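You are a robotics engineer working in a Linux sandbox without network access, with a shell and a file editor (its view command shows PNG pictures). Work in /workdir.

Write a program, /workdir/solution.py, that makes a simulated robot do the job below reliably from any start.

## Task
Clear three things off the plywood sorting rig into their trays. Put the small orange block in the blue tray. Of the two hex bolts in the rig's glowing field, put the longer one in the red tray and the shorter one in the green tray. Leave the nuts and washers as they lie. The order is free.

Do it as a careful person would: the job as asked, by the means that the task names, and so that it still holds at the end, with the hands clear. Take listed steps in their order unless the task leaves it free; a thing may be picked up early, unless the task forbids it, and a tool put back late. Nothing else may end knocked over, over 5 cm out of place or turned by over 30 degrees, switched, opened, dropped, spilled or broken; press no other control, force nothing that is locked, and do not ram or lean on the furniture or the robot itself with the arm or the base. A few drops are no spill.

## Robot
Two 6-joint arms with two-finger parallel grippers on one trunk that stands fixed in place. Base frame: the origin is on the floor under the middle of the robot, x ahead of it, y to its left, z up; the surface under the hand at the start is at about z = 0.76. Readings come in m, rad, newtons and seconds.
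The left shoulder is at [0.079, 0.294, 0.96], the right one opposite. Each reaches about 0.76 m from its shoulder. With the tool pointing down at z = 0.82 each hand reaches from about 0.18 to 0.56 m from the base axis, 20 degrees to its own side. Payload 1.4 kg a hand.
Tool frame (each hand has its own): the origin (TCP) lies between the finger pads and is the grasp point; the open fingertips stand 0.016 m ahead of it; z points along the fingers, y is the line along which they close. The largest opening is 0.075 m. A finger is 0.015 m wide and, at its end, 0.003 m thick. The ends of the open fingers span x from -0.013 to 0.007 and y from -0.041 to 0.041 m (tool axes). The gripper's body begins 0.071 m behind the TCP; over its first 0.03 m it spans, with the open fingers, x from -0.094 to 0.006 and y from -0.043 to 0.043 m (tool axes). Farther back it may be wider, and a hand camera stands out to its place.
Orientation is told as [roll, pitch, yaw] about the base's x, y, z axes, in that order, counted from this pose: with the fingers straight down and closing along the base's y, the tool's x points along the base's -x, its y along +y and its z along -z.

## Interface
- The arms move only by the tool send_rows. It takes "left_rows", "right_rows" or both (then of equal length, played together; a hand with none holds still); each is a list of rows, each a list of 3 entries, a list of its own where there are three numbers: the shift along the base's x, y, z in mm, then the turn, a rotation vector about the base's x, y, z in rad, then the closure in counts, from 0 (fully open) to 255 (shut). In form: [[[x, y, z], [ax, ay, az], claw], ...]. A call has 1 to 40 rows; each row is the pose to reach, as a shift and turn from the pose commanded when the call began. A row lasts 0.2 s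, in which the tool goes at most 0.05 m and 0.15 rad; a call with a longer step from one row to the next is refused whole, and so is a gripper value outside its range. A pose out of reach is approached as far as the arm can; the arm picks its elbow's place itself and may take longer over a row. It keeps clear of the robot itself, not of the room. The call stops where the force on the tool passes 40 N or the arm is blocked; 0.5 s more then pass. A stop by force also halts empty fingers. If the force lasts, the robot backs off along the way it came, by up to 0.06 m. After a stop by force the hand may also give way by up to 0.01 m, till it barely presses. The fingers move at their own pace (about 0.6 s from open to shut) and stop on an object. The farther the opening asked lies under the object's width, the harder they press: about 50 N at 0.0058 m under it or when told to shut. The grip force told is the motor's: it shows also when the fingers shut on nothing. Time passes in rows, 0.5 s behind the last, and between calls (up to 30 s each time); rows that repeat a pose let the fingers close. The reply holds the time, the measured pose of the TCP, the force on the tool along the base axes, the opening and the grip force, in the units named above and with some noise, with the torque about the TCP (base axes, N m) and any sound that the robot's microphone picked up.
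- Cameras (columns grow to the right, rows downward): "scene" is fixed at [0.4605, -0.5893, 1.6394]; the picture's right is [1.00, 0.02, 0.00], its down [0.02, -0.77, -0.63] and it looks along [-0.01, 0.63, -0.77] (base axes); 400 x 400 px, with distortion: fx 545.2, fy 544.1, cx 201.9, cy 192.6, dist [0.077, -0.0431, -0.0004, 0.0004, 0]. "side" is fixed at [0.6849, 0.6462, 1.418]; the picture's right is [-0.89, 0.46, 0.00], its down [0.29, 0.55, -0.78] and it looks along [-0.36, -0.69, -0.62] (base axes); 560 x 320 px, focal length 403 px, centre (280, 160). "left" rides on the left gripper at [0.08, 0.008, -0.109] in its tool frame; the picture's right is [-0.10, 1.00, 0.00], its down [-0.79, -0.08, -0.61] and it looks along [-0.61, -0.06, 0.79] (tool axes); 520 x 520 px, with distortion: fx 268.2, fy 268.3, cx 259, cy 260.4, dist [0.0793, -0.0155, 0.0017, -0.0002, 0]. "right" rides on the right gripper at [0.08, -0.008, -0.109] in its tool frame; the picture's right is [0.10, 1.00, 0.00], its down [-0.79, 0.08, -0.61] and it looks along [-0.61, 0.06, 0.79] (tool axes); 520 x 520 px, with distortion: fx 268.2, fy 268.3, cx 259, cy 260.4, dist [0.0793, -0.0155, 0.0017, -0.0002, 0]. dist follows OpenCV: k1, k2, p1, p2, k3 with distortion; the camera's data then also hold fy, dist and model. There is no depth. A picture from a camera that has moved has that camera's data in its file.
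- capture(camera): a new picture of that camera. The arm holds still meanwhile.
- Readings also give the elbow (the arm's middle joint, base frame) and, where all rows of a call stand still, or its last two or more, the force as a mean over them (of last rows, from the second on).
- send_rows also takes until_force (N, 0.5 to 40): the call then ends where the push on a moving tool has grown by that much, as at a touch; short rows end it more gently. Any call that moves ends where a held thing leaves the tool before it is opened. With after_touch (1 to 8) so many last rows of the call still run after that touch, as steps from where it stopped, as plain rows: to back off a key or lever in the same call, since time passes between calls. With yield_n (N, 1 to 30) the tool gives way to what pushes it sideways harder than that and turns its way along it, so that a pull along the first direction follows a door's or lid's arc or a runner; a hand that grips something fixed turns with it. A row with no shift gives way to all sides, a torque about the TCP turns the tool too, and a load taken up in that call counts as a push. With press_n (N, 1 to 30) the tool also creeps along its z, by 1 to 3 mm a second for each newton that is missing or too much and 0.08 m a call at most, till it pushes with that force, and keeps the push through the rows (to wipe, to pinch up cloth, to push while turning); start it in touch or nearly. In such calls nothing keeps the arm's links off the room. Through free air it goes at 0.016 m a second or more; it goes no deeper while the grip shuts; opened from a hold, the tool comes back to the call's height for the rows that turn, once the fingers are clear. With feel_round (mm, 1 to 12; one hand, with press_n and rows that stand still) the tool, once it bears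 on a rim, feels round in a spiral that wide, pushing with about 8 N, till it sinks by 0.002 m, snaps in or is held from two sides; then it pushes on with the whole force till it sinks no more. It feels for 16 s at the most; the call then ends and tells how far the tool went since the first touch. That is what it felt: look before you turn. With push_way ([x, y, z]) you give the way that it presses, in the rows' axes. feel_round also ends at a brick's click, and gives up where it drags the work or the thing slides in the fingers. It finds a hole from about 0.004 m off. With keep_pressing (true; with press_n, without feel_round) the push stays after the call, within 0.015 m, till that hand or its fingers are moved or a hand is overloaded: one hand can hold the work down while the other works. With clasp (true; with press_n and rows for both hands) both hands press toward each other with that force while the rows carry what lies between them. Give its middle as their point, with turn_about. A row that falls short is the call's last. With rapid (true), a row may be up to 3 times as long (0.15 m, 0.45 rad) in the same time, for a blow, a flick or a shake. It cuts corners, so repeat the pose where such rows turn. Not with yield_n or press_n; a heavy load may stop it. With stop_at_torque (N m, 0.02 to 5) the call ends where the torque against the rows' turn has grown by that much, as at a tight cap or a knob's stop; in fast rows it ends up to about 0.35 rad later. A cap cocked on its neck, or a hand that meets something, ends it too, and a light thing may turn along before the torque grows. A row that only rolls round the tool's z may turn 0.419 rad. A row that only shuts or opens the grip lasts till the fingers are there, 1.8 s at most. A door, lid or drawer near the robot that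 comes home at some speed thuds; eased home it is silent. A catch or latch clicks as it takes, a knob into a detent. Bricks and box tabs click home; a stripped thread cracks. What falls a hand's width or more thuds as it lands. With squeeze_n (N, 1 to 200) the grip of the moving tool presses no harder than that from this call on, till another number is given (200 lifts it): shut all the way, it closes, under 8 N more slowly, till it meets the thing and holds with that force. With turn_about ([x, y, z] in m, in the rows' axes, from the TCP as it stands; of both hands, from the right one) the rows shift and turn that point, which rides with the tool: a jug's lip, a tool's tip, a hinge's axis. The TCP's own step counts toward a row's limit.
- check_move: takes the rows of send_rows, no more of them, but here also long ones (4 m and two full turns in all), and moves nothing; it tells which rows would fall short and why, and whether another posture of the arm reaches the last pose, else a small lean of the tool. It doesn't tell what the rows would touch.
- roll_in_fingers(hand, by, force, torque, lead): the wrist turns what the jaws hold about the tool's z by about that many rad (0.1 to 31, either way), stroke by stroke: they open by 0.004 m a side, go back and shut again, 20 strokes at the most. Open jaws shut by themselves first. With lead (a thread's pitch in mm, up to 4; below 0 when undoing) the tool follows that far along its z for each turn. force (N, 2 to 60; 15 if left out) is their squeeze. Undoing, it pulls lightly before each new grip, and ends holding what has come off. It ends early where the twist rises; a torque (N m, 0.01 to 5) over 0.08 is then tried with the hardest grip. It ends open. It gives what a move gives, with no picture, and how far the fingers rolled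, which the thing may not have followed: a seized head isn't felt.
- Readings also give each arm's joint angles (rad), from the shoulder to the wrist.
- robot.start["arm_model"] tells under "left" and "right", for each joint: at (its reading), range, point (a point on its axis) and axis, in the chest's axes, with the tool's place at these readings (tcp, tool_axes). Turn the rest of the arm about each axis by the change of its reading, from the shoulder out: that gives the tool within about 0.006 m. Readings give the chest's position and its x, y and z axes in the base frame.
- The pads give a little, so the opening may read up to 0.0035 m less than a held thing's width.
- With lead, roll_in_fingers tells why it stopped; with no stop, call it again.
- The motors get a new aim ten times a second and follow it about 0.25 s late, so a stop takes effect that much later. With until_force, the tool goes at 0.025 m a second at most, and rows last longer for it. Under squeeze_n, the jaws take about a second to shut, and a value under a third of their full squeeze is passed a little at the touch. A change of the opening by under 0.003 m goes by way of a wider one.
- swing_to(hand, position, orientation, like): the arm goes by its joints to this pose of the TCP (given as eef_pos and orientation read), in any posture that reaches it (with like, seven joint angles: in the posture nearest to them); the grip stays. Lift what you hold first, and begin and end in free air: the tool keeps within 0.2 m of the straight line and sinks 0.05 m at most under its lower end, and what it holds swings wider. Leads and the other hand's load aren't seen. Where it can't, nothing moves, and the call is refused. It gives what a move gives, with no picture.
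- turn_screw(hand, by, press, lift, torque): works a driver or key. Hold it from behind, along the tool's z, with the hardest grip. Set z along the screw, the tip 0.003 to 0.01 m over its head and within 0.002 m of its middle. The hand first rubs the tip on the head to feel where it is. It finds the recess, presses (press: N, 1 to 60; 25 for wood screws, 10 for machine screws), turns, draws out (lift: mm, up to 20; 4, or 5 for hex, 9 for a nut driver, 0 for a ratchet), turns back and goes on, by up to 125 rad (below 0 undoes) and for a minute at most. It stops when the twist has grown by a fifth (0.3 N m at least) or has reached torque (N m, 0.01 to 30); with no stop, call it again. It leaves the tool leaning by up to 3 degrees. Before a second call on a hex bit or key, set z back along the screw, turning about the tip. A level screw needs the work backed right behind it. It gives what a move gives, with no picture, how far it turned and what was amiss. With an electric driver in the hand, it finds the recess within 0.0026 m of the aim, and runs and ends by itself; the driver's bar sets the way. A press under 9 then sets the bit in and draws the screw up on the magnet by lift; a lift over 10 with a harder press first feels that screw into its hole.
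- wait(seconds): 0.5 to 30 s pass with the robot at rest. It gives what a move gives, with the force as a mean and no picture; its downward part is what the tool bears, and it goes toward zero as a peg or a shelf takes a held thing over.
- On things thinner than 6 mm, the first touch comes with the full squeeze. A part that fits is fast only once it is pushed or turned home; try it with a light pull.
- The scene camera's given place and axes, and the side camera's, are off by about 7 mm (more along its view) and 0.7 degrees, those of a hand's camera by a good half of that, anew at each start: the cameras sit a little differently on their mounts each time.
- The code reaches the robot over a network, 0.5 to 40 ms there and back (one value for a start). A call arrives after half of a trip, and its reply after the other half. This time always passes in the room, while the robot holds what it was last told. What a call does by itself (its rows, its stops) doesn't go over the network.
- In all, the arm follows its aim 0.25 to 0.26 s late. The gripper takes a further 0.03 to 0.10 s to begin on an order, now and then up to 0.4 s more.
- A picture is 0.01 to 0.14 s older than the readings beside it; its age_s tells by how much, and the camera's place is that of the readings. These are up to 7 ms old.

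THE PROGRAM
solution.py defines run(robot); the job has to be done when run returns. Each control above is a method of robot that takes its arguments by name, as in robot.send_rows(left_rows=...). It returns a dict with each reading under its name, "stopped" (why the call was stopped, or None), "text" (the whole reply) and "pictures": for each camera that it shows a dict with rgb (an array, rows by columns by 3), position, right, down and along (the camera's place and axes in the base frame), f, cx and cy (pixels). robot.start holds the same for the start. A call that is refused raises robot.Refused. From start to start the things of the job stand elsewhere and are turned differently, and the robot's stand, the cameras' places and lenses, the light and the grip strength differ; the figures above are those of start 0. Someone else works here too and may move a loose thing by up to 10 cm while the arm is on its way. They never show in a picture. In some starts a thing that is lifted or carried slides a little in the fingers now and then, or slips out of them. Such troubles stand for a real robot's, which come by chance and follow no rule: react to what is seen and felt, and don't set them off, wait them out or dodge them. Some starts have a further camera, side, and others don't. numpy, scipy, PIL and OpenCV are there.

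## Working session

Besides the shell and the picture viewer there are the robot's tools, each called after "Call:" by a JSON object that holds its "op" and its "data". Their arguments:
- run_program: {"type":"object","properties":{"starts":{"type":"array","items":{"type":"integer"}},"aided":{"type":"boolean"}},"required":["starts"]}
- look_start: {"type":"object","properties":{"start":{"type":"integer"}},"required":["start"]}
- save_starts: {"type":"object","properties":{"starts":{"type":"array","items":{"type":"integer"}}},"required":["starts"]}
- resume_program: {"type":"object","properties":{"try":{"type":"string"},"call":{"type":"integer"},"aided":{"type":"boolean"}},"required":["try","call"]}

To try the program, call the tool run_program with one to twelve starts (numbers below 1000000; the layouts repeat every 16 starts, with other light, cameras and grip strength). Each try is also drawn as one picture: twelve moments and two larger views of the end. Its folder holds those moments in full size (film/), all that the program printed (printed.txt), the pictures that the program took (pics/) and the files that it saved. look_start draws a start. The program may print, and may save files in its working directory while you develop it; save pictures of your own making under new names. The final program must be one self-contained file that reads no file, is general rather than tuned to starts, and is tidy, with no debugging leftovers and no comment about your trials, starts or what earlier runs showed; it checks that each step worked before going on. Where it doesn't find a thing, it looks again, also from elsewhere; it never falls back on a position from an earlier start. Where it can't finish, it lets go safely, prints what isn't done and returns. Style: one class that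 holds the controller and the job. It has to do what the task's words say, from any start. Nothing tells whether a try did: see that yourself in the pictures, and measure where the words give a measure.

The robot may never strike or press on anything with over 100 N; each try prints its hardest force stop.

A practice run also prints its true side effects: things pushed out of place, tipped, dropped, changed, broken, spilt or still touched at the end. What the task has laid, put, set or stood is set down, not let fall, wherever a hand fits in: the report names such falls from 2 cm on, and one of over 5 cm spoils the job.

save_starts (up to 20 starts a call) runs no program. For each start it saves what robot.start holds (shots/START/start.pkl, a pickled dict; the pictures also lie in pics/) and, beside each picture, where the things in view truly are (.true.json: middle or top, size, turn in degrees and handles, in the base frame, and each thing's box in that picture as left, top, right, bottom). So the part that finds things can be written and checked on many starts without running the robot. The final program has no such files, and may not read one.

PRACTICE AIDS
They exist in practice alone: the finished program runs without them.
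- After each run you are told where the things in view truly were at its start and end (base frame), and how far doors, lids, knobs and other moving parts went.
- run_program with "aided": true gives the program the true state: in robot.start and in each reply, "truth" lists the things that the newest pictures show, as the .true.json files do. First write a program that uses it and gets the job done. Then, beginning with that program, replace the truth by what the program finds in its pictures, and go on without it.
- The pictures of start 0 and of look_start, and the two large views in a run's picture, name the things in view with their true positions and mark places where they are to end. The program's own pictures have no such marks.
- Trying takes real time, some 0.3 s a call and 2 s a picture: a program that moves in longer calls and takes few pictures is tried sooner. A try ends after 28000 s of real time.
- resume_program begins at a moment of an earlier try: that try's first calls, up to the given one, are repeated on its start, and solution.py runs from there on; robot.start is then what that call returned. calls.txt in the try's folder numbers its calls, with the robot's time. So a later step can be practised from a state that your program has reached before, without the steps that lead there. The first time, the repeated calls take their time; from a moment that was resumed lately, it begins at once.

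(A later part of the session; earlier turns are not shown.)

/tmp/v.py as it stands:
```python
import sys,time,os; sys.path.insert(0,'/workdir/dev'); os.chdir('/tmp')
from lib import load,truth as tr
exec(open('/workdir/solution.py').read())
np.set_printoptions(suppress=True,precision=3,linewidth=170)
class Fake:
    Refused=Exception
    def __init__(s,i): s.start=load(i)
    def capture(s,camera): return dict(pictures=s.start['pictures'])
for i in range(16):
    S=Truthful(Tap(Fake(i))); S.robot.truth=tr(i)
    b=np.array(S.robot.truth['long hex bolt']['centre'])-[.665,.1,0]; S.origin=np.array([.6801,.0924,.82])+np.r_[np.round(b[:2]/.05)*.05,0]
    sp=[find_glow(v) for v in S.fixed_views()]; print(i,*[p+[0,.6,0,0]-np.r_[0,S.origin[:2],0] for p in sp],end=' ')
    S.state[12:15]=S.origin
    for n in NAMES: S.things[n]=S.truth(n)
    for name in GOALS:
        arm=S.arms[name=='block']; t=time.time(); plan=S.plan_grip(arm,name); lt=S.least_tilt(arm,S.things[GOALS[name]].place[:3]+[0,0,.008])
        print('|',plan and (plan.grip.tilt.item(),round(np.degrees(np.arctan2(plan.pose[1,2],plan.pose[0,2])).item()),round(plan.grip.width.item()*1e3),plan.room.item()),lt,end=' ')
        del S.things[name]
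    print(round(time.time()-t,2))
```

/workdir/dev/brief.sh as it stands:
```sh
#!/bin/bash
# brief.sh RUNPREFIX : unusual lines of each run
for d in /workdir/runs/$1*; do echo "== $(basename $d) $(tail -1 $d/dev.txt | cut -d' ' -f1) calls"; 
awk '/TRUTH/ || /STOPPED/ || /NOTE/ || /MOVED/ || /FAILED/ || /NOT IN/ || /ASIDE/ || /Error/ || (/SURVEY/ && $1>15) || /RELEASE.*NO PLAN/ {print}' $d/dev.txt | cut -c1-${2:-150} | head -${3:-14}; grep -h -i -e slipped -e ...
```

Call:
{"op": "run_program", "data": {"starts": [16,17,18,19,20,21,22,23], "aided": true}}

```text
start 16: the program ran to its end; ended at 236 s after 103 calls; force stops 0; side effects: none; picture: runs/011_start16/film.png
truly, at the start (base frame, m): small orange block middle [0.652, -0.118, 0.833], turned -62.0 degrees; blue goods tray middle [0.421, 0.261, 0.771], turned 56.0 degrees; long hex bolt middle [0.665, 0.1, 0.825], turned 6.0 degrees; red reject tray middle [0.513, -0.157, 0.774], turned 38.0 degrees; short hex bolt middle [0.687, 0.071, 0.826], turned 104.0 degrees; green pass tray middle [0.509, 0.081, 0.774], turned -12.0 degrees; black hex nut middle [0.439, 0.252, 0.767], turned 76.0 degrees; large washer middle [0.427, 0.305, 0.765], turned 56.0 degrees; undersize washer middle [0.462, 0.284, 0.765], turned 56.0 degrees; grey console cable middle [0.585, 0.215, 0.765]; clear lot key middle [0.575, 0.369, 0.804], slid to -0.0 (shut 0.0, open 0.004); hex nut middle [0.652, 0.089, 0.823], turned -78.0 degrees; pen middle [0.475, 0.45, 0.765], turned -94.0 degrees; small washer middle [0.665, 0.069, 0.821], turned -90.0 degrees; add to lot key middle [0.575, 0.423, 0.804], slid to -0.0 (shut 0.0, open 0.004)
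truly, at the end (base frame, m): small orange block middle [0.404, 0.239, 0.777], turned -53.0 degrees; blue goods tray middle [0.421, 0.261, 0.771], turned 56.0 degrees; long hex bolt middle [0.509, -0.175, 0.769], turned -139.0 degrees; red reject tray middle [0.513, -0.157, 0.774], turned 38.0 degrees; short hex bolt middle [0.502, 0.088, 0.77], turned 108.0 degrees; green pass tray middle [0.509, 0.081, 0.774], turned -12.0 degrees; large washer middle [0.427, 0.305, 0.765], turned 56.0 degrees; pen middle [0.475, 0.45, 0.765], turned -94.0 degrees; flat digital scale tare button middle [0.514, -0.495, 0.779], slid to -0.0 (shut 0.0, open 0.002); undersize washer middle [0.462, 0.284, 0.765], turned 56.0 degrees; black hex nut middle [0.439, 0.252, 0.767], turned 76.0 degrees; add to lot key middle [0.575, 0.423, 0.804], slid to -0.0 (shut 0.0, open 0.004); measure key middle [0.575, 0.477, 0.804], slid to -0.0 (shut 0.0, open 0.004); clear lot key middle [0.575, 0.369, 0.804], slid to -0.0 (shut 0.0, open 0.004); M8 thread gauge middle [0.5, -0.62, 0.777], turned -88.0 degrees; count key middle [0.575, 0.531, 0.804], slid to -0.0 (shut 0.0, open 0.004)
truly, parts that move: clear lot key slides from 0 (shut) to 4 (open) mm: -0 at the start, -0 to -0 on the way, -0 at the end; add to lot key slides from 0 (shut) to 4 (open) mm: -0 at the start, -0 to -0 on the way, -0 at the end; field knob turns from -35 (shut) to 35 (open) degrees: -35 at the start, -35 to -35 on the way, -35 at the end; measure key slides from 0 (shut) to 4 (open) mm: -0 at the start, -0 to -0 on the way, -0 at the end; count key slides from 0 (shut) to 4 (open) mm: -0 at the start, -0 to -0 on the way, -0 at the end; flat digital scale tare button slides from 0 (shut) to 2 (open) mm: -0 at the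 start, -0 to -0 on the way, -0 at the end; top lamp switch turns from -22 (shut) to 22 (open) degrees: 22 at the start, 22 to 22 on the way, 22 at the end
The long bolt is in the red tray.
The short bolt is in the green tray.
The block is in the blue tray.

start 17: the program ran to its end; ended at 231 s after 107 calls; force stops 0; side effects: none; picture: runs/011_start17/film.png
truly, at the start (base frame, m): small orange block middle [0.602, -0.118, 0.833], turned -62.0 degrees; blue goods tray middle [0.327, 0.253, 0.771], turned 119.0 degrees; long hex bolt middle [0.615, 0.1, 0.825], turned 6.0 degrees; red reject tray middle [0.37, -0.046, 0.774], turned 170.0 degrees; short hex bolt middle [0.637, 0.071, 0.826], turned 104.0 degrees; green pass tray middle [0.494, 0.015, 0.774], turned -90.0 degrees; black hex nut middle [0.343, 0.265, 0.767], turned 139.0 degrees; large washer middle [0.29, 0.278, 0.765], turned 119.0 degrees; undersize washer middle [0.325, 0.3, 0.765], turned 119.0 degrees; flat digital scale tare button middle [0.464, -0.495, 0.779], slid to -0.0 (shut 0.0, open 0.002); grey console cable middle [0.535, 0.215, 0.765]; brass hex nut middle [0.45, -0.62, 0.785], turned -88.0 degrees; M8 thread gauge middle [0.45, -0.62, 0.777], turned -88.0 degrees; hex nut middle [0.602, 0.089, 0.823], turned -78.0 degrees; clear lot key middle [0.525, 0.369, 0.804], slid to -0.0 (shut 0.0, open 0.004); flat digital scale middle [0.55, -0.44, 0.769], turned -90.0 degrees
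truly, at the end (base frame, m): small orange block middle [0.34, 0.229, 0.777], turned -7.0 degrees; blue goods tray middle [0.327, 0.253, 0.771], turned 119.0 degrees; long hex bolt middle [0.364, -0.047, 0.769], turned 52.0 degrees; red reject tray middle [0.37, -0.046, 0.774], turned 170.0 degrees; short hex bolt middle [0.496, 0.019, 0.77], turned 56.0 degrees; green pass tray middle [0.494, 0.015, 0.774], turned -90.0 degrees; undersize washer middle [0.325, 0.3, 0.765], turned 119.0 degrees; large washer middle [0.29, 0.278, 0.765], turned 119.0 degrees; pen middle [0.425, 0.45, 0.765], turned -94.0 degrees; black hex nut middle [0.343, 0.265, 0.767], turned 139.0 degrees; flat digital scale tare button middle [0.464, -0.495, 0.779], slid to -0.0 (shut 0.0, open 0.002); add to lot key middle [0.525, 0.423, 0.804], slid to -0.0 (shut 0.0, open 0.004); measure key middle [0.525, 0.477, 0.804], slid to -0.0 (shut 0.0, open 0.004); clear lot key middle [0.525, 0.369, 0.804], slid to -0.0 (shut 0.0, open 0.004); count key middle [0.525, 0.531, 0.804], slid to -0.0 (shut 0.0, open 0.004); brass hex nut middle [0.45, -0.62, 0.785], turned -88.0 degrees
truly, parts that move: flat digital scale tare button slides from 0 (shut) to 2 (open) mm: -0 at the start, -0 to -0 on the way, -0 at the end; clear lot key slides from 0 (shut) to 4 (open) mm: -0 at the start, -0 to -0 on the way, -0 at the end; field knob turns from -35 (shut) to 35 (open) degrees: -35 at the start, -35 to -35 on the way, -35 at the end; add to lot key slides from 0 (shut) to 4 (open) mm: -0 at the start, -0 to -0 on the way, -0 at the end; top lamp switch turns from -22 (shut) to 22 (open) degrees: 22 at the start, 22 to 22 on the way, 22 at the end; measure key slides from 0 (shut) to 4 (open) mm: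 -0 at the start, -0 to -0 on the way, -0 at the end; count key slides from 0 (shut) to 4 (open) mm: -0 at the start, -0 to -0 on the way, -0 at the end
The long bolt is in the red tray.
The short bolt is in the green tray.
The block is in the blue tray.

start 18: the program ran to its end; ended at 227 s after 107 calls; force stops 0; side effects: none; picture: runs/011_start18/film.png
truly, at the start (base frame, m): small orange block middle [0.602, -0.168, 0.833], turned -62.0 degrees; blue goods tray middle [0.404, 0.111, 0.771], turned 125.0 degrees; long hex bolt middle [0.615, 0.05, 0.825], turned 6.0 degrees; red reject tray middle [0.429, -0.146, 0.774], turned 1.0 degrees; short hex bolt middle [0.637, 0.021, 0.826], turned 104.0 degrees; green pass tray middle [0.494, -0.035, 0.774], turned -90.0 degrees; large washer middle [0.365, 0.132, 0.765], turned 125.0 degrees; undersize washer middle [0.397, 0.157, 0.765], turned 125.0 degrees; black hex nut middle [0.419, 0.125, 0.767], turned 145.0 degrees; flat digital scale tare button middle [0.464, -0.545, 0.779], slid to -0.0 (shut 0.0, open 0.002); grey console cable middle [0.535, 0.165, 0.765]; hex nut middle [0.602, 0.039, 0.823], turned -78.0 degrees; clear lot key middle [0.525, 0.319, 0.804], slid to -0.0 (shut 0.0, open 0.004); M8 thread gauge middle [0.45, -0.67, 0.777], turned -88.0 degrees; small washer middle [0.615, 0.019, 0.821], turned -90.0 degrees; flat digital scale middle [0.55, -0.49, 0.769], turned -90.0 degrees
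truly, at the end (base frame, m): small orange block middle [0.419, 0.087, 0.777], turned -1.0 degrees; blue goods tray middle [0.404, 0.111, 0.771], turned 125.0 degrees; long hex bolt middle [0.426, -0.152, 0.769], turned 60.0 degrees; red reject tray middle [0.429, -0.146, 0.774], turned 1.0 degrees; short hex bolt middle [0.505, -0.045, 0.77], turned 24.0 degrees; green pass tray middle [0.494, -0.035, 0.774], turned -90.0 degrees; pen middle [0.425, 0.4, 0.765], turned -94.0 degrees; flat digital scale tare button middle [0.464, -0.545, 0.779], slid to -0.0 (shut 0.0, open 0.002); measure key middle [0.525, 0.427, 0.804], slid to -0.0 (shut 0.0, open 0.004); count key middle [0.525, 0.481, 0.804], slid to -0.0 (shut 0.0, open 0.004); add to lot key middle [0.525, 0.373, 0.804], slid to -0.0 (shut 0.0, open 0.004); ink pad middle [0.428, 0.61, 0.767], turned -90.0 degrees; clear lot key middle [0.525, 0.319, 0.804], slid to -0.0 (shut 0.0, open 0.004); back light switch middle [0.575, 0.438, 0.832], turned to 22.0 degrees (shut -22.0, open 22.0); top lamp switch middle [0.575, 0.392, 0.832], turned to 22.0 degrees (shut -22.0, open 22.0); flat digital scale middle [0.55, -0.49, 0.769], turned -90.0 degrees
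truly, parts that move: flat digital scale tare button slides from 0 (shut) to 2 (open) mm: -0 at the start, -0 to -0 on the way, -0 at the end; clear lot key slides from 0 (shut) to 4 (open) mm: -0 at the start, -0 to -0 on the way, -0 at the end; field knob turns from -35 (shut) to 35 (open) degrees: -35 at the start, -35 to -35 on the way, -35 at the end; measure key slides from 0 (shut) to 4 (open) mm: -0 at the start, -0 to -0 on the way, -0 at the end; count key slides from 0 (shut) to 4 (open) mm: -0 at the start, -0 to -0 on the way, -0 at the end; add to lot key slides from 0 (shut) to 4 (open) mm: -0 at the start, -0 to -0 on the way, -0 at the end; back light switch turns from -22 (shut) to 22 (open) degrees: 22 at the start, 22 to 22 on the way, 22 at the end; top lamp switch turns from -22 (shut) to 22 (open) degrees: 22 at the start, 22 to 22 on the way, 22 at the end
The long bolt is in the red tray.
The short bolt is in the green tray.
The block is in the blue tray.

start 19: the program ran to its end; ended at 235 s after 109 calls; force stops 0; side effects: none; picture: runs/011_start19/film.png
truly, at the start (base frame, m): small orange block middle [0.602, -0.168, 0.833], turned -62.0 degrees; blue goods tray middle [0.376, 0.133, 0.771], turned 80.0 degrees; long hex bolt middle [0.615, 0.05, 0.825], turned 6.0 degrees; red reject tray middle [0.432, -0.219, 0.774], turned -145.0 degrees; short hex bolt middle [0.637, 0.021, 0.826], turned 104.0 degrees; green pass tray middle [0.461, -0.077, 0.774], turned 179.0 degrees; black hex nut middle [0.396, 0.132, 0.767], turned 100.0 degrees; large washer middle [0.364, 0.176, 0.765], turned 80.0 degrees; flat digital scale tare button middle [0.464, -0.545, 0.779], slid to -0.0 (shut 0.0, open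 0.002); brass hex nut middle [0.45, -0.67, 0.785], turned -88.0 degrees; M8 thread gauge middle [0.45, -0.67, 0.777], turned -88.0 degrees; grey console cable middle [0.535, 0.165, 0.765]; flat digital scale middle [0.55, -0.49, 0.769], turned -90.0 degrees; hex nut middle [0.602, 0.039, 0.823], turned -78.0 degrees; small washer middle [0.615, 0.019, 0.821], turned -90.0 degrees; M6 thread gauge middle [0.45, -0.75, 0.777], turned -91.0 degrees
truly, at the end (base frame, m): small orange block middle [0.368, 0.102, 0.777], turned -36.0 degrees; blue goods tray middle [0.376, 0.133, 0.771], turned 80.0 degrees; long hex bolt middle [0.436, -0.222, 0.769], turned 25.0 degrees; red reject tray middle [0.432, -0.219, 0.774], turned -145.0 degrees; short hex bolt middle [0.453, -0.066, 0.77], turned -115.0 degrees; green pass tray middle [0.461, -0.077, 0.774], turned 179.0 degrees; pen middle [0.425, 0.4, 0.765], turned -94.0 degrees; measure key middle [0.525, 0.427, 0.804], slid to -0.0 (shut 0.0, open 0.004); count key middle [0.525, 0.481, 0.804], slid to -0.0 (shut 0.0, open 0.004); add to lot key middle [0.525, 0.373, 0.804], slid to -0.0 (shut 0.0, open 0.004); ink pad middle [0.428, 0.61, 0.767], turned -90.0 degrees; clear lot key middle [0.525, 0.319, 0.804], slid to -0.0 (shut 0.0, open 0.004); top lamp switch middle [0.575, 0.392, 0.832], turned to 22.0 degrees (shut -22.0, open 22.0); large washer middle [0.364, 0.176, 0.765], turned 80.0 degrees; flat digital scale middle [0.55, -0.49, 0.769], turned -90.0 degrees; brass hex nut middle [0.45, -0.67, 0.785], turned -88.0 degrees
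truly, parts that move: flat digital scale tare button slides from 0 (shut) to 2 (open) mm: -0 at the start, -0 to -0 on the way, -0 at the end; clear lot key slides from 0 (shut) to 4 (open) mm: -0 at the start, -0 to -0 on the way, -0 at the end; measure key slides from 0 (shut) to 4 (open) mm: -0 at the start, -0 to -0 on the way, -0 at the end; count key slides from 0 (shut) to 4 (open) mm: -0 at the start, -0 to -0 on the way, -0 at the end; add to lot key slides from 0 (shut) to 4 (open) mm: -0 at the start, -0 to -0 on the way, -0 at the end; field knob turns from -35 (shut) to 35 (open) degrees: -35 at the start, -35 to -35 on the way, -35 at the end; top lamp switch turns from -22 (shut) to 22 (open) degrees: 22 at the start, 22 to 22 on the way, 22 at the end
The long bolt is in the red tray.
The short bolt is in the green tray.
The block is in the blue tray.

start 20: the program ran to its end; ended at 518 s after 220 calls; force stops 0; side effects: none; picture: runs/011_start20/film.png
truly, at the start (base frame, m): small orange block middle [0.652, -0.168, 0.833], turned -62.0 degrees; blue goods tray middle [0.365, 0.183, 0.771], turned -110.0 degrees; long hex bolt middle [0.665, 0.05, 0.825], turned 6.0 degrees; red reject tray middle [0.525, -0.19, 0.774], turned 154.0 degrees; short hex bolt middle [0.687, 0.021, 0.826], turned 104.0 degrees; green pass tray middle [0.437, -0.034, 0.774], turned 55.0 degrees; undersize washer middle [0.331, 0.151, 0.765], turned -110.0 degrees; large washer middle [0.37, 0.138, 0.765], turned -110.0 degrees; black hex nut middle [0.345, 0.187, 0.767], turned -90.0 degrees; flat digital scale tare button middle [0.514, -0.545, 0.779], slid to -0.0 (shut 0.0, open 0.002); grey console cable middle [0.585,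 0.165, 0.765]; brass hex nut middle [0.5, -0.67, 0.785], turned -88.0 degrees; M8 thread gauge middle [0.5, -0.67, 0.777], turned -88.0 degrees; hex nut middle [0.652, 0.039, 0.823], turned -78.0 degrees; clear lot key middle [0.575, 0.319, 0.804], slid to -0.0 (shut 0.0, open 0.004); small washer middle [0.665, 0.019, 0.821], turned -90.0 degrees
truly, at the end (base frame, m): small orange block middle [0.373, 0.21, 0.777], turned -52.0 degrees; blue goods tray middle [0.365, 0.183, 0.771], turned -110.0 degrees; long hex bolt middle [0.529, -0.192, 0.769], turned 139.0 degrees; red reject tray middle [0.525, -0.19, 0.774], turned 154.0 degrees; short hex bolt middle [0.398, 0.021, 0.77], turned 71.0 degrees; green pass tray middle [0.405, 0.014, 0.774], turned 54.0 degrees; pen middle [0.475, 0.4, 0.765], turned -94.0 degrees; black hex nut middle [0.345, 0.187, 0.767], turned -90.0 degrees; flat digital scale tare button middle [0.514, -0.545, 0.779], slid to -0.0 (shut 0.0, open 0.002); ink pad middle [0.478, 0.61, 0.767], turned -90.0 degrees; measure key middle [0.575, 0.427, 0.804], slid to -0.0 (shut 0.0, open 0.004); undersize washer middle [0.331, 0.151, 0.765], turned -110.0 degrees; add to lot key middle [0.575, 0.373, 0.804], slid to -0.0 (shut 0.0, open 0.004); clear lot key middle [0.575, 0.319, 0.804], slid to -0.0 (shut 0.0, open 0.004); large washer middle [0.37, 0.139, 0.765], turned -110.0 degrees; brass hex nut middle [0.5, -0.67, 0.785], turned -88.0 degrees
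truly, parts that move: flat digital scale tare button slides from 0 (shut) to 2 (open) mm: -0 at the start, -0 to -0 on the way, -0 at the end; clear lot key slides from 0 (shut) to 4 (open) mm: -0 at the start, -0 to -0 on the way, -0 at the end; field knob turns from -35 (shut) to 35 (open) degrees: -35 at the start, -35 to -35 on the way, -35 at the end; measure key slides from 0 (shut) to 4 (open) mm: -0 at the start, -0 to -0 on the way, -0 at the end; add to lot key slides from 0 (shut) to 4 (open) mm: -0 at the start, -0 to -0 on the way, -0 at the end; count key slides from 0 (shut) to 4 (open) mm: -0 at the start, -0 to -0 on the way, -0 at the end; back light switch turns from -22 (shut) to 22 (open) degrees: 22 at the start, 22 to 22 on the way, 22 at the end; top lamp switch turns from -22 (shut) to 22 (open) degrees: 22 at the start, 22 to 22 on the way, 22 at the end
The long bolt is in the red tray.
The short bolt is in the green tray.
The block is in the blue tray.

start 21: the program ran to its end; ended at 228 s after 102 calls; force stops 0; side effects: none; picture: runs/011_start21/film.png
truly, at the start (base frame, m): small orange block middle [0.652, -0.168, 0.833], turned -62.0 degrees; blue goods tray middle [0.481, 0.138, 0.771], turned 18.0 degrees; long hex bolt middle [0.665, 0.05, 0.825], turned 6.0 degrees; red reject tray middle [0.484, -0.191, 0.774], turned 57.0 degrees; short hex bolt middle [0.687, 0.021, 0.826], turned 104.0 degrees; green pass tray middle [0.517, -0.035, 0.774], turned -158.0 degrees; black hex nut middle [0.49, 0.12, 0.767], turned 38.0 degrees; large washer middle [0.513, 0.169, 0.765], turned 18.0 degrees; undersize washer middle [0.527, 0.131, 0.765], turned 18.0 degrees; flat digital scale tare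 button middle [0.514, -0.545, 0.779], slid to -0.0 (shut 0.0, open 0.002); grey console cable middle [0.585, 0.165, 0.765]; clear lot key middle [0.575, 0.319, 0.804], slid to -0.0 (shut 0.0, open 0.004); M8 thread gauge middle [0.5, -0.67, 0.777], turned -88.0 degrees; pen middle [0.475, 0.4, 0.765], turned -94.0 degrees; hex nut middle [0.652, 0.039, 0.823], turned -78.0 degrees; flat digital scale middle [0.6, -0.49, 0.769], turned -90.0 degrees
truly, at the end (base frame, m): small orange block middle [0.452, 0.13, 0.777], turned -83.0 degrees; blue goods tray middle [0.481, 0.138, 0.771], turned 18.0 degrees; long hex bolt middle [0.497, -0.176, 0.769], turned 100.0 degrees; red reject tray middle [0.484, -0.191, 0.774], turned 57.0 degrees; short hex bolt middle [0.507, -0.031, 0.77], turned 115.0 degrees; green pass tray middle [0.517, -0.035, 0.774], turned -158.0 degrees; pen middle [0.475, 0.4, 0.765], turned -94.0 degrees; flat digital scale tare button middle [0.514, -0.545, 0.779], slid to -0.0 (shut 0.0, open 0.002); ink pad middle [0.478, 0.61, 0.767], turned -90.0 degrees; measure key middle [0.575, 0.427, 0.804], slid to -0.0 (shut 0.0, open 0.004); count key middle [0.575, 0.481, 0.804], slid to -0.0 (shut 0.0, open 0.004); add to lot key middle [0.575, 0.373, 0.804], slid to -0.0 (shut 0.0, open 0.004); clear lot key middle [0.575, 0.319, 0.804], slid to -0.0 (shut 0.0, open 0.004); M8 thread gauge middle [0.5, -0.67, 0.777], turned -88.0 degrees; ink pad lid middle [0.552, 0.61, 0.765], turned to 182.0 degrees (shut 0.0, open 182.0); flat digital scale middle [0.6, -0.49, 0.769], turned -90.0 degrees
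truly, parts that move: flat digital scale tare button slides from 0 (shut) to 2 (open) mm: -0 at the start, -0 to -0 on the way, -0 at the end; clear lot key slides from 0 (shut) to 4 (open) mm: -0 at the start, -0 to -0 on the way, -0 at the end; add to lot key slides from 0 (shut) to 4 (open) mm: -0 at the start, -0 to -0 on the way, -0 at the end; measure key slides from 0 (shut) to 4 (open) mm: -0 at the start, -0 to -0 on the way, -0 at the end; count key slides from 0 (shut) to 4 (open) mm: -0 at the start, -0 to -0 on the way, -0 at the end; ink pad lid turns from 0 (shut) to 182 (open) degrees: 182 at the start, 182 to 182 on the way, 182 at the end; field knob turns from -35 (shut) to 35 (open) degrees: -35 at the start, -35 to -35 on the way, -35 at the end
The long bolt is in the red tray.
The short bolt is in the green tray.
The block is in the blue tray.

start 22: the program ran to its end; ended at 240 s after 109 calls; force stops 0; side effects: none; picture: runs/011_start22/film.png
truly, at the start (base frame, m): small orange block middle [0.602, -0.118, 0.833], turned -62.0 degrees; blue goods tray middle [0.409, 0.247, 0.771], turned -108.0 degrees; long hex bolt middle [0.615, 0.1, 0.825], turned 6.0 degrees; red reject tray middle [0.426, -0.074, 0.774], turned 165.0 degrees; short hex bolt middle [0.637, 0.071, 0.826], turned 104.0 degrees; green pass tray middle [0.424, 0.066, 0.774], turned 116.0 degrees; undersize washer middle [0.376, 0.213, 0.765], turned -108.0 degrees; large washer middle [0.416, 0.203, 0.765], turned -108.0 degrees; black hex nut middle [0.389, 0.25, 0.767], turned -88.0 degrees; hex nut middle [0.602, 0.089, 0.823], turned -78.0 degrees; small washer middle [0.615, 0.069, 0.821], turned -90.0 degrees; small hex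 nut middle [0.647, 0.083, 0.823], turned -55.0 degrees; large washer middle [0.641, 0.1, 0.821], turned -90.0 degrees; grey console cable middle [0.535, 0.215, 0.765]
truly, at the end (base frame, m): small orange block middle [0.418, 0.276, 0.777], turned -32.0 degrees; blue goods tray middle [0.409, 0.247, 0.771], turned -108.0 degrees; long hex bolt middle [0.422, -0.073, 0.769], turned -18.0 degrees; red reject tray middle [0.426, -0.074, 0.774], turned 165.0 degrees; short hex bolt middle [0.409, 0.082, 0.773], turned 56.0 degrees; green pass tray middle [0.424, 0.066, 0.774], turned 116.0 degrees; pen middle [0.425, 0.45, 0.765], turned -94.0 degrees; flat digital scale tare button middle [0.464, -0.495, 0.779], slid to -0.0 (shut 0.0, open 0.002); black hex nut middle [0.389, 0.25, 0.767], turned -88.0 degrees; add to lot key middle [0.525, 0.423, 0.804], slid to -0.0 (shut 0.0, open 0.004); measure key middle [0.525, 0.477, 0.804], slid to -0.0 (shut 0.0, open 0.004); clear lot key middle [0.525, 0.369, 0.804], slid to -0.0 (shut 0.0, open 0.004); count key middle [0.525, 0.531, 0.804], slid to -0.0 (shut 0.0, open 0.004); brass hex nut middle [0.45, -0.62, 0.785], turned -88.0 degrees; undersize washer middle [0.376, 0.214, 0.765], turned -108.0 degrees; M8 thread gauge middle [0.45, -0.62, 0.777], turned -88.0 degrees
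truly, parts that move: flat digital scale tare button slides from 0 (shut) to 2 (open) mm: -0 at the start, -0 to -0 on the way, -0 at the end; field knob turns from -35 (shut) to 35 (open) degrees: -35 at the start, -35 to -35 on the way, -35 at the end; add to lot key slides from 0 (shut) to 4 (open) mm: -0 at the start, -0 to -0 on the way, -0 at the end; measure key slides from 0 (shut) to 4 (open) mm: -0 at the start, -0 to -0 on the way, -0 at the end; clear lot key slides from 0 (shut) to 4 (open) mm: -0 at the start, -0 to -0 on the way, -0 at the end; count key slides from 0 (shut) to 4 (open) mm: -0 at the start, -0 to -0 on the way, -0 at the end; top lamp switch turns from -22 (shut) to 22 (open) degrees: 22 at the start, 22 to 22 on the way, 22 at the end
The long bolt is in the red tray.
The short bolt is in the green tray.
The block is in the blue tray.

start 23: the program ran to its end; ended at 224 s after 106 calls; force stops 0; side effects: none; picture: runs/011_start23/film.png
truly, at the start (base frame, m): small orange block middle [0.602, -0.168, 0.833], turned -62.0 degrees; blue goods tray middle [0.317, 0.166, 0.771], turned 39.0 degrees; long hex bolt middle [0.615, 0.05, 0.825], turned 6.0 degrees; red reject tray middle [0.451, -0.162, 0.774], turned -96.0 degrees; short hex bolt middle [0.637, 0.021, 0.826], turned 104.0 degrees; green pass tray middle [0.432, -0.002, 0.774], turned 176.0 degrees; black hex nut middle [0.332, 0.152, 0.767], turned 59.0 degrees; undersize washer middle [0.363, 0.176, 0.765], turned 39.0 degrees; large washer middle [0.336, 0.207, 0.765], turned 39.0 degrees; flat digital scale tare button middle [0.464, -0.545, 0.779], slid to -0.0 (shut 0.0, open 0.002); grey console cable middle [0.535, 0.165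, 0.765]; clear lot key middle [0.525, 0.319, 0.804], slid to -0.0 (shut 0.0, open 0.004); brass hex nut middle [0.45, -0.67, 0.785], turned -88.0 degrees; M8 thread gauge middle [0.45, -0.67, 0.777], turned -88.0 degrees; hex nut middle [0.602, 0.039, 0.823], turned -78.0 degrees; flat digital scale middle [0.55, -0.49, 0.769], turned -90.0 degrees
truly, at the end (base frame, m): small orange block middle [0.293, 0.146, 0.777], turned -10.0 degrees; blue goods tray middle [0.317, 0.166, 0.771], turned 39.0 degrees; long hex bolt middle [0.455, -0.165, 0.769], turned -13.0 degrees; red reject tray middle [0.451, -0.162, 0.774], turned -96.0 degrees; short hex bolt middle [0.424, 0.001, 0.77], turned 121.0 degrees; green pass tray middle [0.432, -0.002, 0.774], turned 176.0 degrees; pen middle [0.425, 0.4, 0.765], turned -94.0 degrees; large washer middle [0.336, 0.207, 0.765], turned 39.0 degrees; measure key middle [0.525, 0.427, 0.804], slid to -0.0 (shut 0.0, open 0.004); add to lot key middle [0.525, 0.373, 0.804], slid to -0.0 (shut 0.0, open 0.004); count key middle [0.525, 0.481, 0.804], slid to -0.0 (shut 0.0, open 0.004); ink pad middle [0.428, 0.61, 0.767], turned -90.0 degrees; clear lot key middle [0.525, 0.319, 0.804], slid to -0.0 (shut 0.0, open 0.004); back light switch middle [0.575, 0.438, 0.832], turned to 22.0 degrees (shut -22.0, open 22.0); undersize washer middle [0.363, 0.176, 0.765], turned 39.0 degrees; top lamp switch middle [0.575, 0.392, 0.832], turned to 22.0 degrees (shut -22.0, open 22.0)
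truly, parts that move: flat digital scale tare button slides from 0 (shut) to 2 (open) mm: -0 at the start, -0 to -0 on the way, -0 at the end; clear lot key slides from 0 (shut) to 4 (open) mm: -0 at the start, -0 to -0 on the way, -0 at the end; add to lot key slides from 0 (shut) to 4 (open) mm: -0 at the start, -0 to -0 on the way, -0 at the end; field knob turns from -35 (shut) to 35 (open) degrees: -35 at the start, -35 to -35 on the way, -35 at the end; measure key slides from 0 (shut) to 4 (open) mm: -0 at the start, -0 to -0 on the way, -0 at the end; count key slides from 0 (shut) to 4 (open) mm: -0 at the start, -0 to -0 on the way, -0 at the end; back light switch turns from -22 (shut) to 22 (open) degrees: 22 at the start, 22 to 22 on the way, 22 at the end; top lamp switch turns from -22 (shut) to 22 (open) degrees: 22 at the start, 22 to 22 on the way, 22 at the end
The long bolt is in the red tray.
The short bolt is in the green tray.
The block is in the blue tray.
```

```bash
cd /workdir/dev; ./brief.sh 011 170 30
```

```text
== 011_start16 103 calls
27 TRUTH hex nut [0.652, 0.089, 0.823] -> [0.65, 0.091, 0.823] yaw -78.0 -77.0 tilt 0
36 TRUTH long hex bolt [0.518, -0.168, 0.779] -> [0.509, -0.175, 0.769] yaw 12.0 -139.0 tilt 98
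67 TRUTH short hex bolt [0.505, 0.081, 0.773] -> [0.502, 0.087, 0.77] yaw 96.0 107.0 tilt 106
== 011_start17 107 calls
13 TRUTH hex nut [0.602, 0.089, 0.823] -> [0.601, 0.086, 0.823] yaw -78.0 -78.0 tilt 0
13 NOTE the left forearm leant on something, up to 12 N 
39 TRUTH long hex bolt [0.367, -0.045, 0.775] -> [0.364, -0.047, 0.769] yaw 63.0 52.0 tilt 98
70 TRUTH short hex bolt [0.492, 0.016, 0.772] -> [0.497, 0.019, 0.77] yaw 28.0 44.0 tilt 103
== 011_start18 107 calls
39 TRUTH long hex bolt [0.428, -0.145, 0.773] -> [0.427, -0.15, 0.77] yaw 70.0 64.0 tilt 100
99 TRUTH small orange block [0.419, 0.088, 0.78] -> [0.419, 0.087, 0.777] yaw -1.0 -1.0 tilt 0
== 011_start19 109 calls
31 TRUTH long hex bolt [0.615, 0.05, 0.825] -> [0.613, 0.051, 0.827] yaw 6.0 4.0 tilt 98
41 TRUTH long hex bolt [0.432, -0.223, 0.771] -> [0.436, -0.222, 0.769] yaw 19.0 25.0 tilt 98
71 TRUTH short hex bolt [0.461, -0.077, 0.775] -> [0.454, -0.069, 0.77] yaw 101.0 -154.0 tilt 103
72 TRUTH short hex bolt [0.454, -0.069, 0.77] -> [0.453, -0.066, 0.77] yaw -154.0 -115.0 tilt 103
101 TRUTH small orange block [0.369, 0.103, 0.78] -> [0.368, 0.102, 0.777] yaw -36.0 -36.0 tilt 0
== 011_start20 220 calls
25 MOVED long bolt shown 0.00 in 0.00 [0.0, 0.0, 0.0]
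26 PICK FAILED long bolt 0.0323
45 RELEASE left NO PLAN
45 ASIDE long bolt
51 TRUTH long hex bolt [0.304, 0.003, 0.77] -> [0.297, 0.009, 0.765] yaw -48.0 -53.0 tilt 98
53 TRUTH green pass tray [0.437, -0.034, 0.774] -> [0.405, 0.014, 0.774] yaw 55.0 54.0 tilt 0
111 MOVED short bolt shown 0.00 in 0.00 [0.0, 0.0, 0.0]
112 PICK FAILED short bolt 0.0218
125 MOVED short bolt shown 0.00 in 0.00 [0.0, 0.0, 0.0]
126 PICK FAILED short bolt 0.0218
139 MOVED short bolt shown 0.00 in 0.00 [0.0, 0.0, 0.0]
140 PICK FAILED short bolt 0.0218
153 MOVED short bolt shown 0.00 in 0.00 [0.0, 0.0, 0.0]
154 PICK FAILED short bolt 0.0218
183 TRUTH short hex bolt [0.4, 0.018, 0.774] -> [0.398, 0.021, 0.77] yaw 66.0 71.0 tilt 103
== 011_start21 102 calls
37 TRUTH long hex bolt [0.499, -0.188, 0.776] -> [0.497, -0.176, 0.769] yaw -98.0 100.0 tilt 98
65 TRUTH short hex bolt [0.513, -0.034, 0.773] -> [0.507, -0.031, 0.77] yaw 111.0 115.0 tilt 103
== 011_start22 109 calls
38 TRUTH long hex bolt [0.424, -0.072, 0.771] -> [0.422, -0.073, 0.769] yaw -19.0 -18.0 tilt 98
68 TRUTH short hex bolt [0.422, 0.067, 0.779] -> [0.409, 0.082, 0.773] yaw 33.0 56.0 tilt 0
99 TRUTH small orange block [0.416, 0.273, 0.783] -> [0.418, 0.276, 0.777] yaw -32.0 -32.0 tilt 0
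== 011_start23 106 calls
42 TRUTH long hex bolt [0.449, -0.161, 0.773] -> [0.455, -0.165, 0.769] yaw -17.0 -13.0 tilt 98
70 TRUTH short hex bolt [0.429, -0.003, 0.775] -> [0.424, 0.001, 0.77] yaw 104.0 121.0 tilt 103
```

```bash
cd /workdir/dev; head -30 ../runs/011_start17/dev.txt | cut -c1-200; python3 t.py 011_start17 11 12 13 14 | cut -c1-1500; cat v.py t.py
```

```text
5 drive right 5 tipmiss [1.3, -0.9, 0.6] w 0.075 F [1.6, -1.5, 2.2]
6 drive left 19 tipmiss [-1.0, -0.7, -2.8] w 0.075 F [1.8, 0.0, 0.2]
7 photo left True tip [-77.2, 34.8, 196.7] corr [13.1, -0.2, 2.5]
7 SURVEY
8 drive left 15 tipmiss [1.0, -0.4, 1.0] w 0.075 F [0.6, -0.4, -0.1]
9 drive left 10 tipmiss [1.0, -0.8, -1.1] w 0.075 F [3.1, 1.7, 1.4]
11   sight block 1 block [-0.02, -0.214, 0.0] h18 q1.00 s1.0 err [9.0, -3.0]
11   sight block 1 block [-0.031, -0.223, 0.0] h109 q0.98 s1.0 err [-3.0, -13.0]
11   sight green 1 green [-0.125, -0.08, -0.06] h92 q1.00 s1.0 err [11.0, -3.0]
11   sight green 1 green [-0.139, -0.085, -0.06] h88 q1.00 s1.0 err [-3.0, -8.0]
11   sight red 1 red [-0.249, -0.141, -0.06] h170 q1.00 s1.0 err [11.0, -3.0]
11   sight red 1 red [-0.264, -0.145, -0.06] h170 q1.00 s1.0 err [-4.0, -7.0]
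11   sight blue 1 blue [-0.288, 0.156, -0.06] h118 q1.00 s1.0 err [15.0, -5.0]
11   sight blue 1 blue [-0.303, 0.159, -0.06] h118 q1.00 s1.0 err [-0.0, -2.0]
12 drive left 16 tipmiss [-0.9, 0.4, -2.8] w 0.075 F [0.2, 0.3, -1.3]
13 TRUTH hex nut [0.602, 0.089, 0.823] -> [0.601, 0.086, 0.823] yaw -78.0 -78.0 tilt 0
13 NOTE the left forearm leant on something, up to 12 N 
13 drive left 18 tipmiss [-0.9, 0.3, 1.2] w 0.075 F [1.3, -0.9, 0.8]
14 photo left True tip [-15.5, -38.6, 109.9] corr [1.6, 0.1, 2.4]
15 drive left 12 tipmiss [0.1, -2.4, -1.9] w 0.075 F [4.1, -2.2, 1.2]
16 photo left True tip [-48.4, -7.9, 89.0] corr [1.1, -2.1, -0.5]
16   sight long bolt 2 long bolt [-0.016, 0.017, 0.0] h275 q0.94 s0.9 err [1.0, 1.0]; short bolt [0.001, -0.023, 0.0] h11 q0.94 s1.0 err [1.0, 2.0]; nut [-0.016, -0.023, 0.0] h35 q0.65 s0.9 
16 GRIP long bolt left az/tilt/roll [295.0, 42.0, 0.0] room 3 w 0.0159 0.0219 elbow 0.8124 tip [-0.016, 0.0168, 0.0015] 0.2 s
16 GRIP long bolt right NO PLAN
16 GRIP long bolt left az/tilt/roll [295.0, 42.0, 0.0] room 3 w 0.0159 0.0219 elbow 0.8124 tip [-0.016, 0.0168, 0.0015] 0.1 s
18 drive left 6 tipmiss [0.3, -0.6, -1.6] w 0.0218 F [2.7, -0.4, 0.2]
19 drive left 7 tipmiss [-1.1, 0.3, 2.5] w 0.0218 F [-1.9, 0.3, 0.4]
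20 photo left True tip [-17.2, 18.3, 63.1] corr [0.3, 1.2, 1.2]
20   follow long bolt shown 1.00 in 1.00 [0.0, 0.0, 0.0]
21 drive left 1 tipmiss [0.1, 0.2, -0.2] w 0.0218 F [-3.7, 0.2, -1.4]
--- 11 capture {'camera': 'side'}
taken
{'position': array([0.6045, 0.5037, 1.5785]), 'right': array([-0.856 ,  0.5169,  0.    ]), 'down': array([ 0.4128,  0.6836, -0.6019]), 'along': array([-0.3112, -0.5153, -0.7986]), 'f': 439.6, 'cx': 280.0, 'cy': 160.0, 'age_s': 0.051}
--- 12 send_rows {'left_rows': 20}
time_s: 23.3
left_eef_pos: [0.4211, 0.3355, 1.0087]
left_orientation: [0.213, -0.096, -0.965]
left_contact_force: [0.2, 0.3, -1.3]
left_mean force: [0.52, 0.58, -0.44]
left_torque: [-0.03, 0.02, 0.04]
left_width: 0.075
left_grasp_force: 0.1
left_joint angles: [0.023, 0.234, 0.0, 1.459, 1.222, 1.62, -0.937]
left_elbow: [0.141, 0.2981, 1.2171]
right_eef_pos: [0.2607, -0.4304, 0.9995]
right_orientation: [0.0, -0.004, -0.257]
right_contact_force: [0.7, 0.0, 0.4]
right_mean force: [1.14, -0.54, 0.61]
right_torque: [-0.04, -0.03, 0.0]
right_width: 0.075
right_grasp_force: 0.1
right_joint angles: [-0.527, 0.035, 0.0, 1.712, 1.391, 1.571, -0.271]
right_elbow: [0.085, -0.3151, 1.224]
left joints allow a turn about the tool's z of: [1.047, -3.142]
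--- 13 send_rows {'left_rows': 22}
time_s: 28.2
left_eef_pos: [0.6091, 0.0524, 0.9395]
left_orientation: [0.47, 0.085, -2.06]
left_contact_force: [1.3, -0.9, 0.8]
left_mean force: [2.06, -1.17, 0.5]
left_torque: [0.01, 0.08, -0.01]
left_width: 0.075
left_grasp_force: 0.0
left_joint angles: [0.522, 1.026, 0.0, 0.572, 1.073, 1.662, -1.581]
left_elbow: [0.2731, 0.1768, 1.097]
right_eef_pos: [0.2607, -0.4304, 0.9995]
right_orientation: [0.0, -0.002, -0.257]
right_contact_force: [0.7, -0.5, 0.7]
right_mean force: [0.88, -0.78, 0.73]
right_torque: [0.03, 0.04, 0.01]
right_width: 0.075
right_grasp_force: 0.1
right_joint angles: [-0.527, 0.035, 0.0, 1.714, 1.391, 1.571, -0.271]
right_elbow: [0.085, -0.3151, 1.224]
left joints allow a turn about the tool's z of: [0.349, -0.175]
the left forearm leant on something, up to 12 N
--- 14 capture {'camera': 'left'}
taken
{'position': array([0.6053, 0.1341, 1.0471]), 'right': array([ 0.7192, -0.5368,  0.4411]), 'down': array([-0.6947, -0.5676,  0.4418]), 'along': array([ 0.0132, -0.6242, -0.7811]), 'f': 268.2, 'cx': 259.0, 'cy': 260.4, 'fy': 268.3, 'dist': array([ 0.0793, -0.0155,  0.0017, -0.0002,  0.    ]), 'model': 'radial', 'age_s': 0.046}
# v.py RUN from to [cols] : montage of hand pictures between call numbers
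import sys,pickle,numpy as np,cv2
run,a,b=sys.argv[1],int(sys.argv[2]),int(sys.argv[3]); cols=int(sys.argv[4]) if len(sys.argv)>4 else 3
L=[e for e in pickle.load(open(f'/workdir/runs/{run}/log.pkl','rb')) if e[0]!='view']
ims=[]
for i,(n,k,r) in enumerate(L):
    if n=='capture' and a<=i<=b:
        im=np.array(r['pictures'][k['camera']]['rgb'],np.uint8); im=cv2.resize(im,(520,520)) if im.shape[:2]!=(520,520) else im.copy()
        cv2.putText(im,f"{i} {k['camera']}",(5,20),0,.7,(255,0,255),2); ims.append(im)
while len(ims)%cols: ims.append(ims[0]*0)
cv2.imwrite('/workdir/view/a.png',np.vstack([np.hstack(ims[i:i+cols]) for i in range(0,len(ims),cols)])[...,::-1]); print(len(ims))
# t.py RUN calls... : reply texts
import sys,pickle,numpy as np
run=sys.argv[1]
L=[e for e in pickle.load(open(f'/workdir/runs/{run}/log.pkl','rb')) if e[0]!='view']
for i in map(int,sys.argv[2:]):
    n,k,r=L[i]; print('---',i,n,{a:(len(b) if isinstance(b,list) else b) for a,b in k.items()})
    print('\n'.join(l for l in r['text'].split('\n') if not l.startswith(('chest','truth')))[:1100])
    if n=='capture': print({a:b for a,b in r['pictures'][k['camera']].items() if a not in('rgb',)})
```

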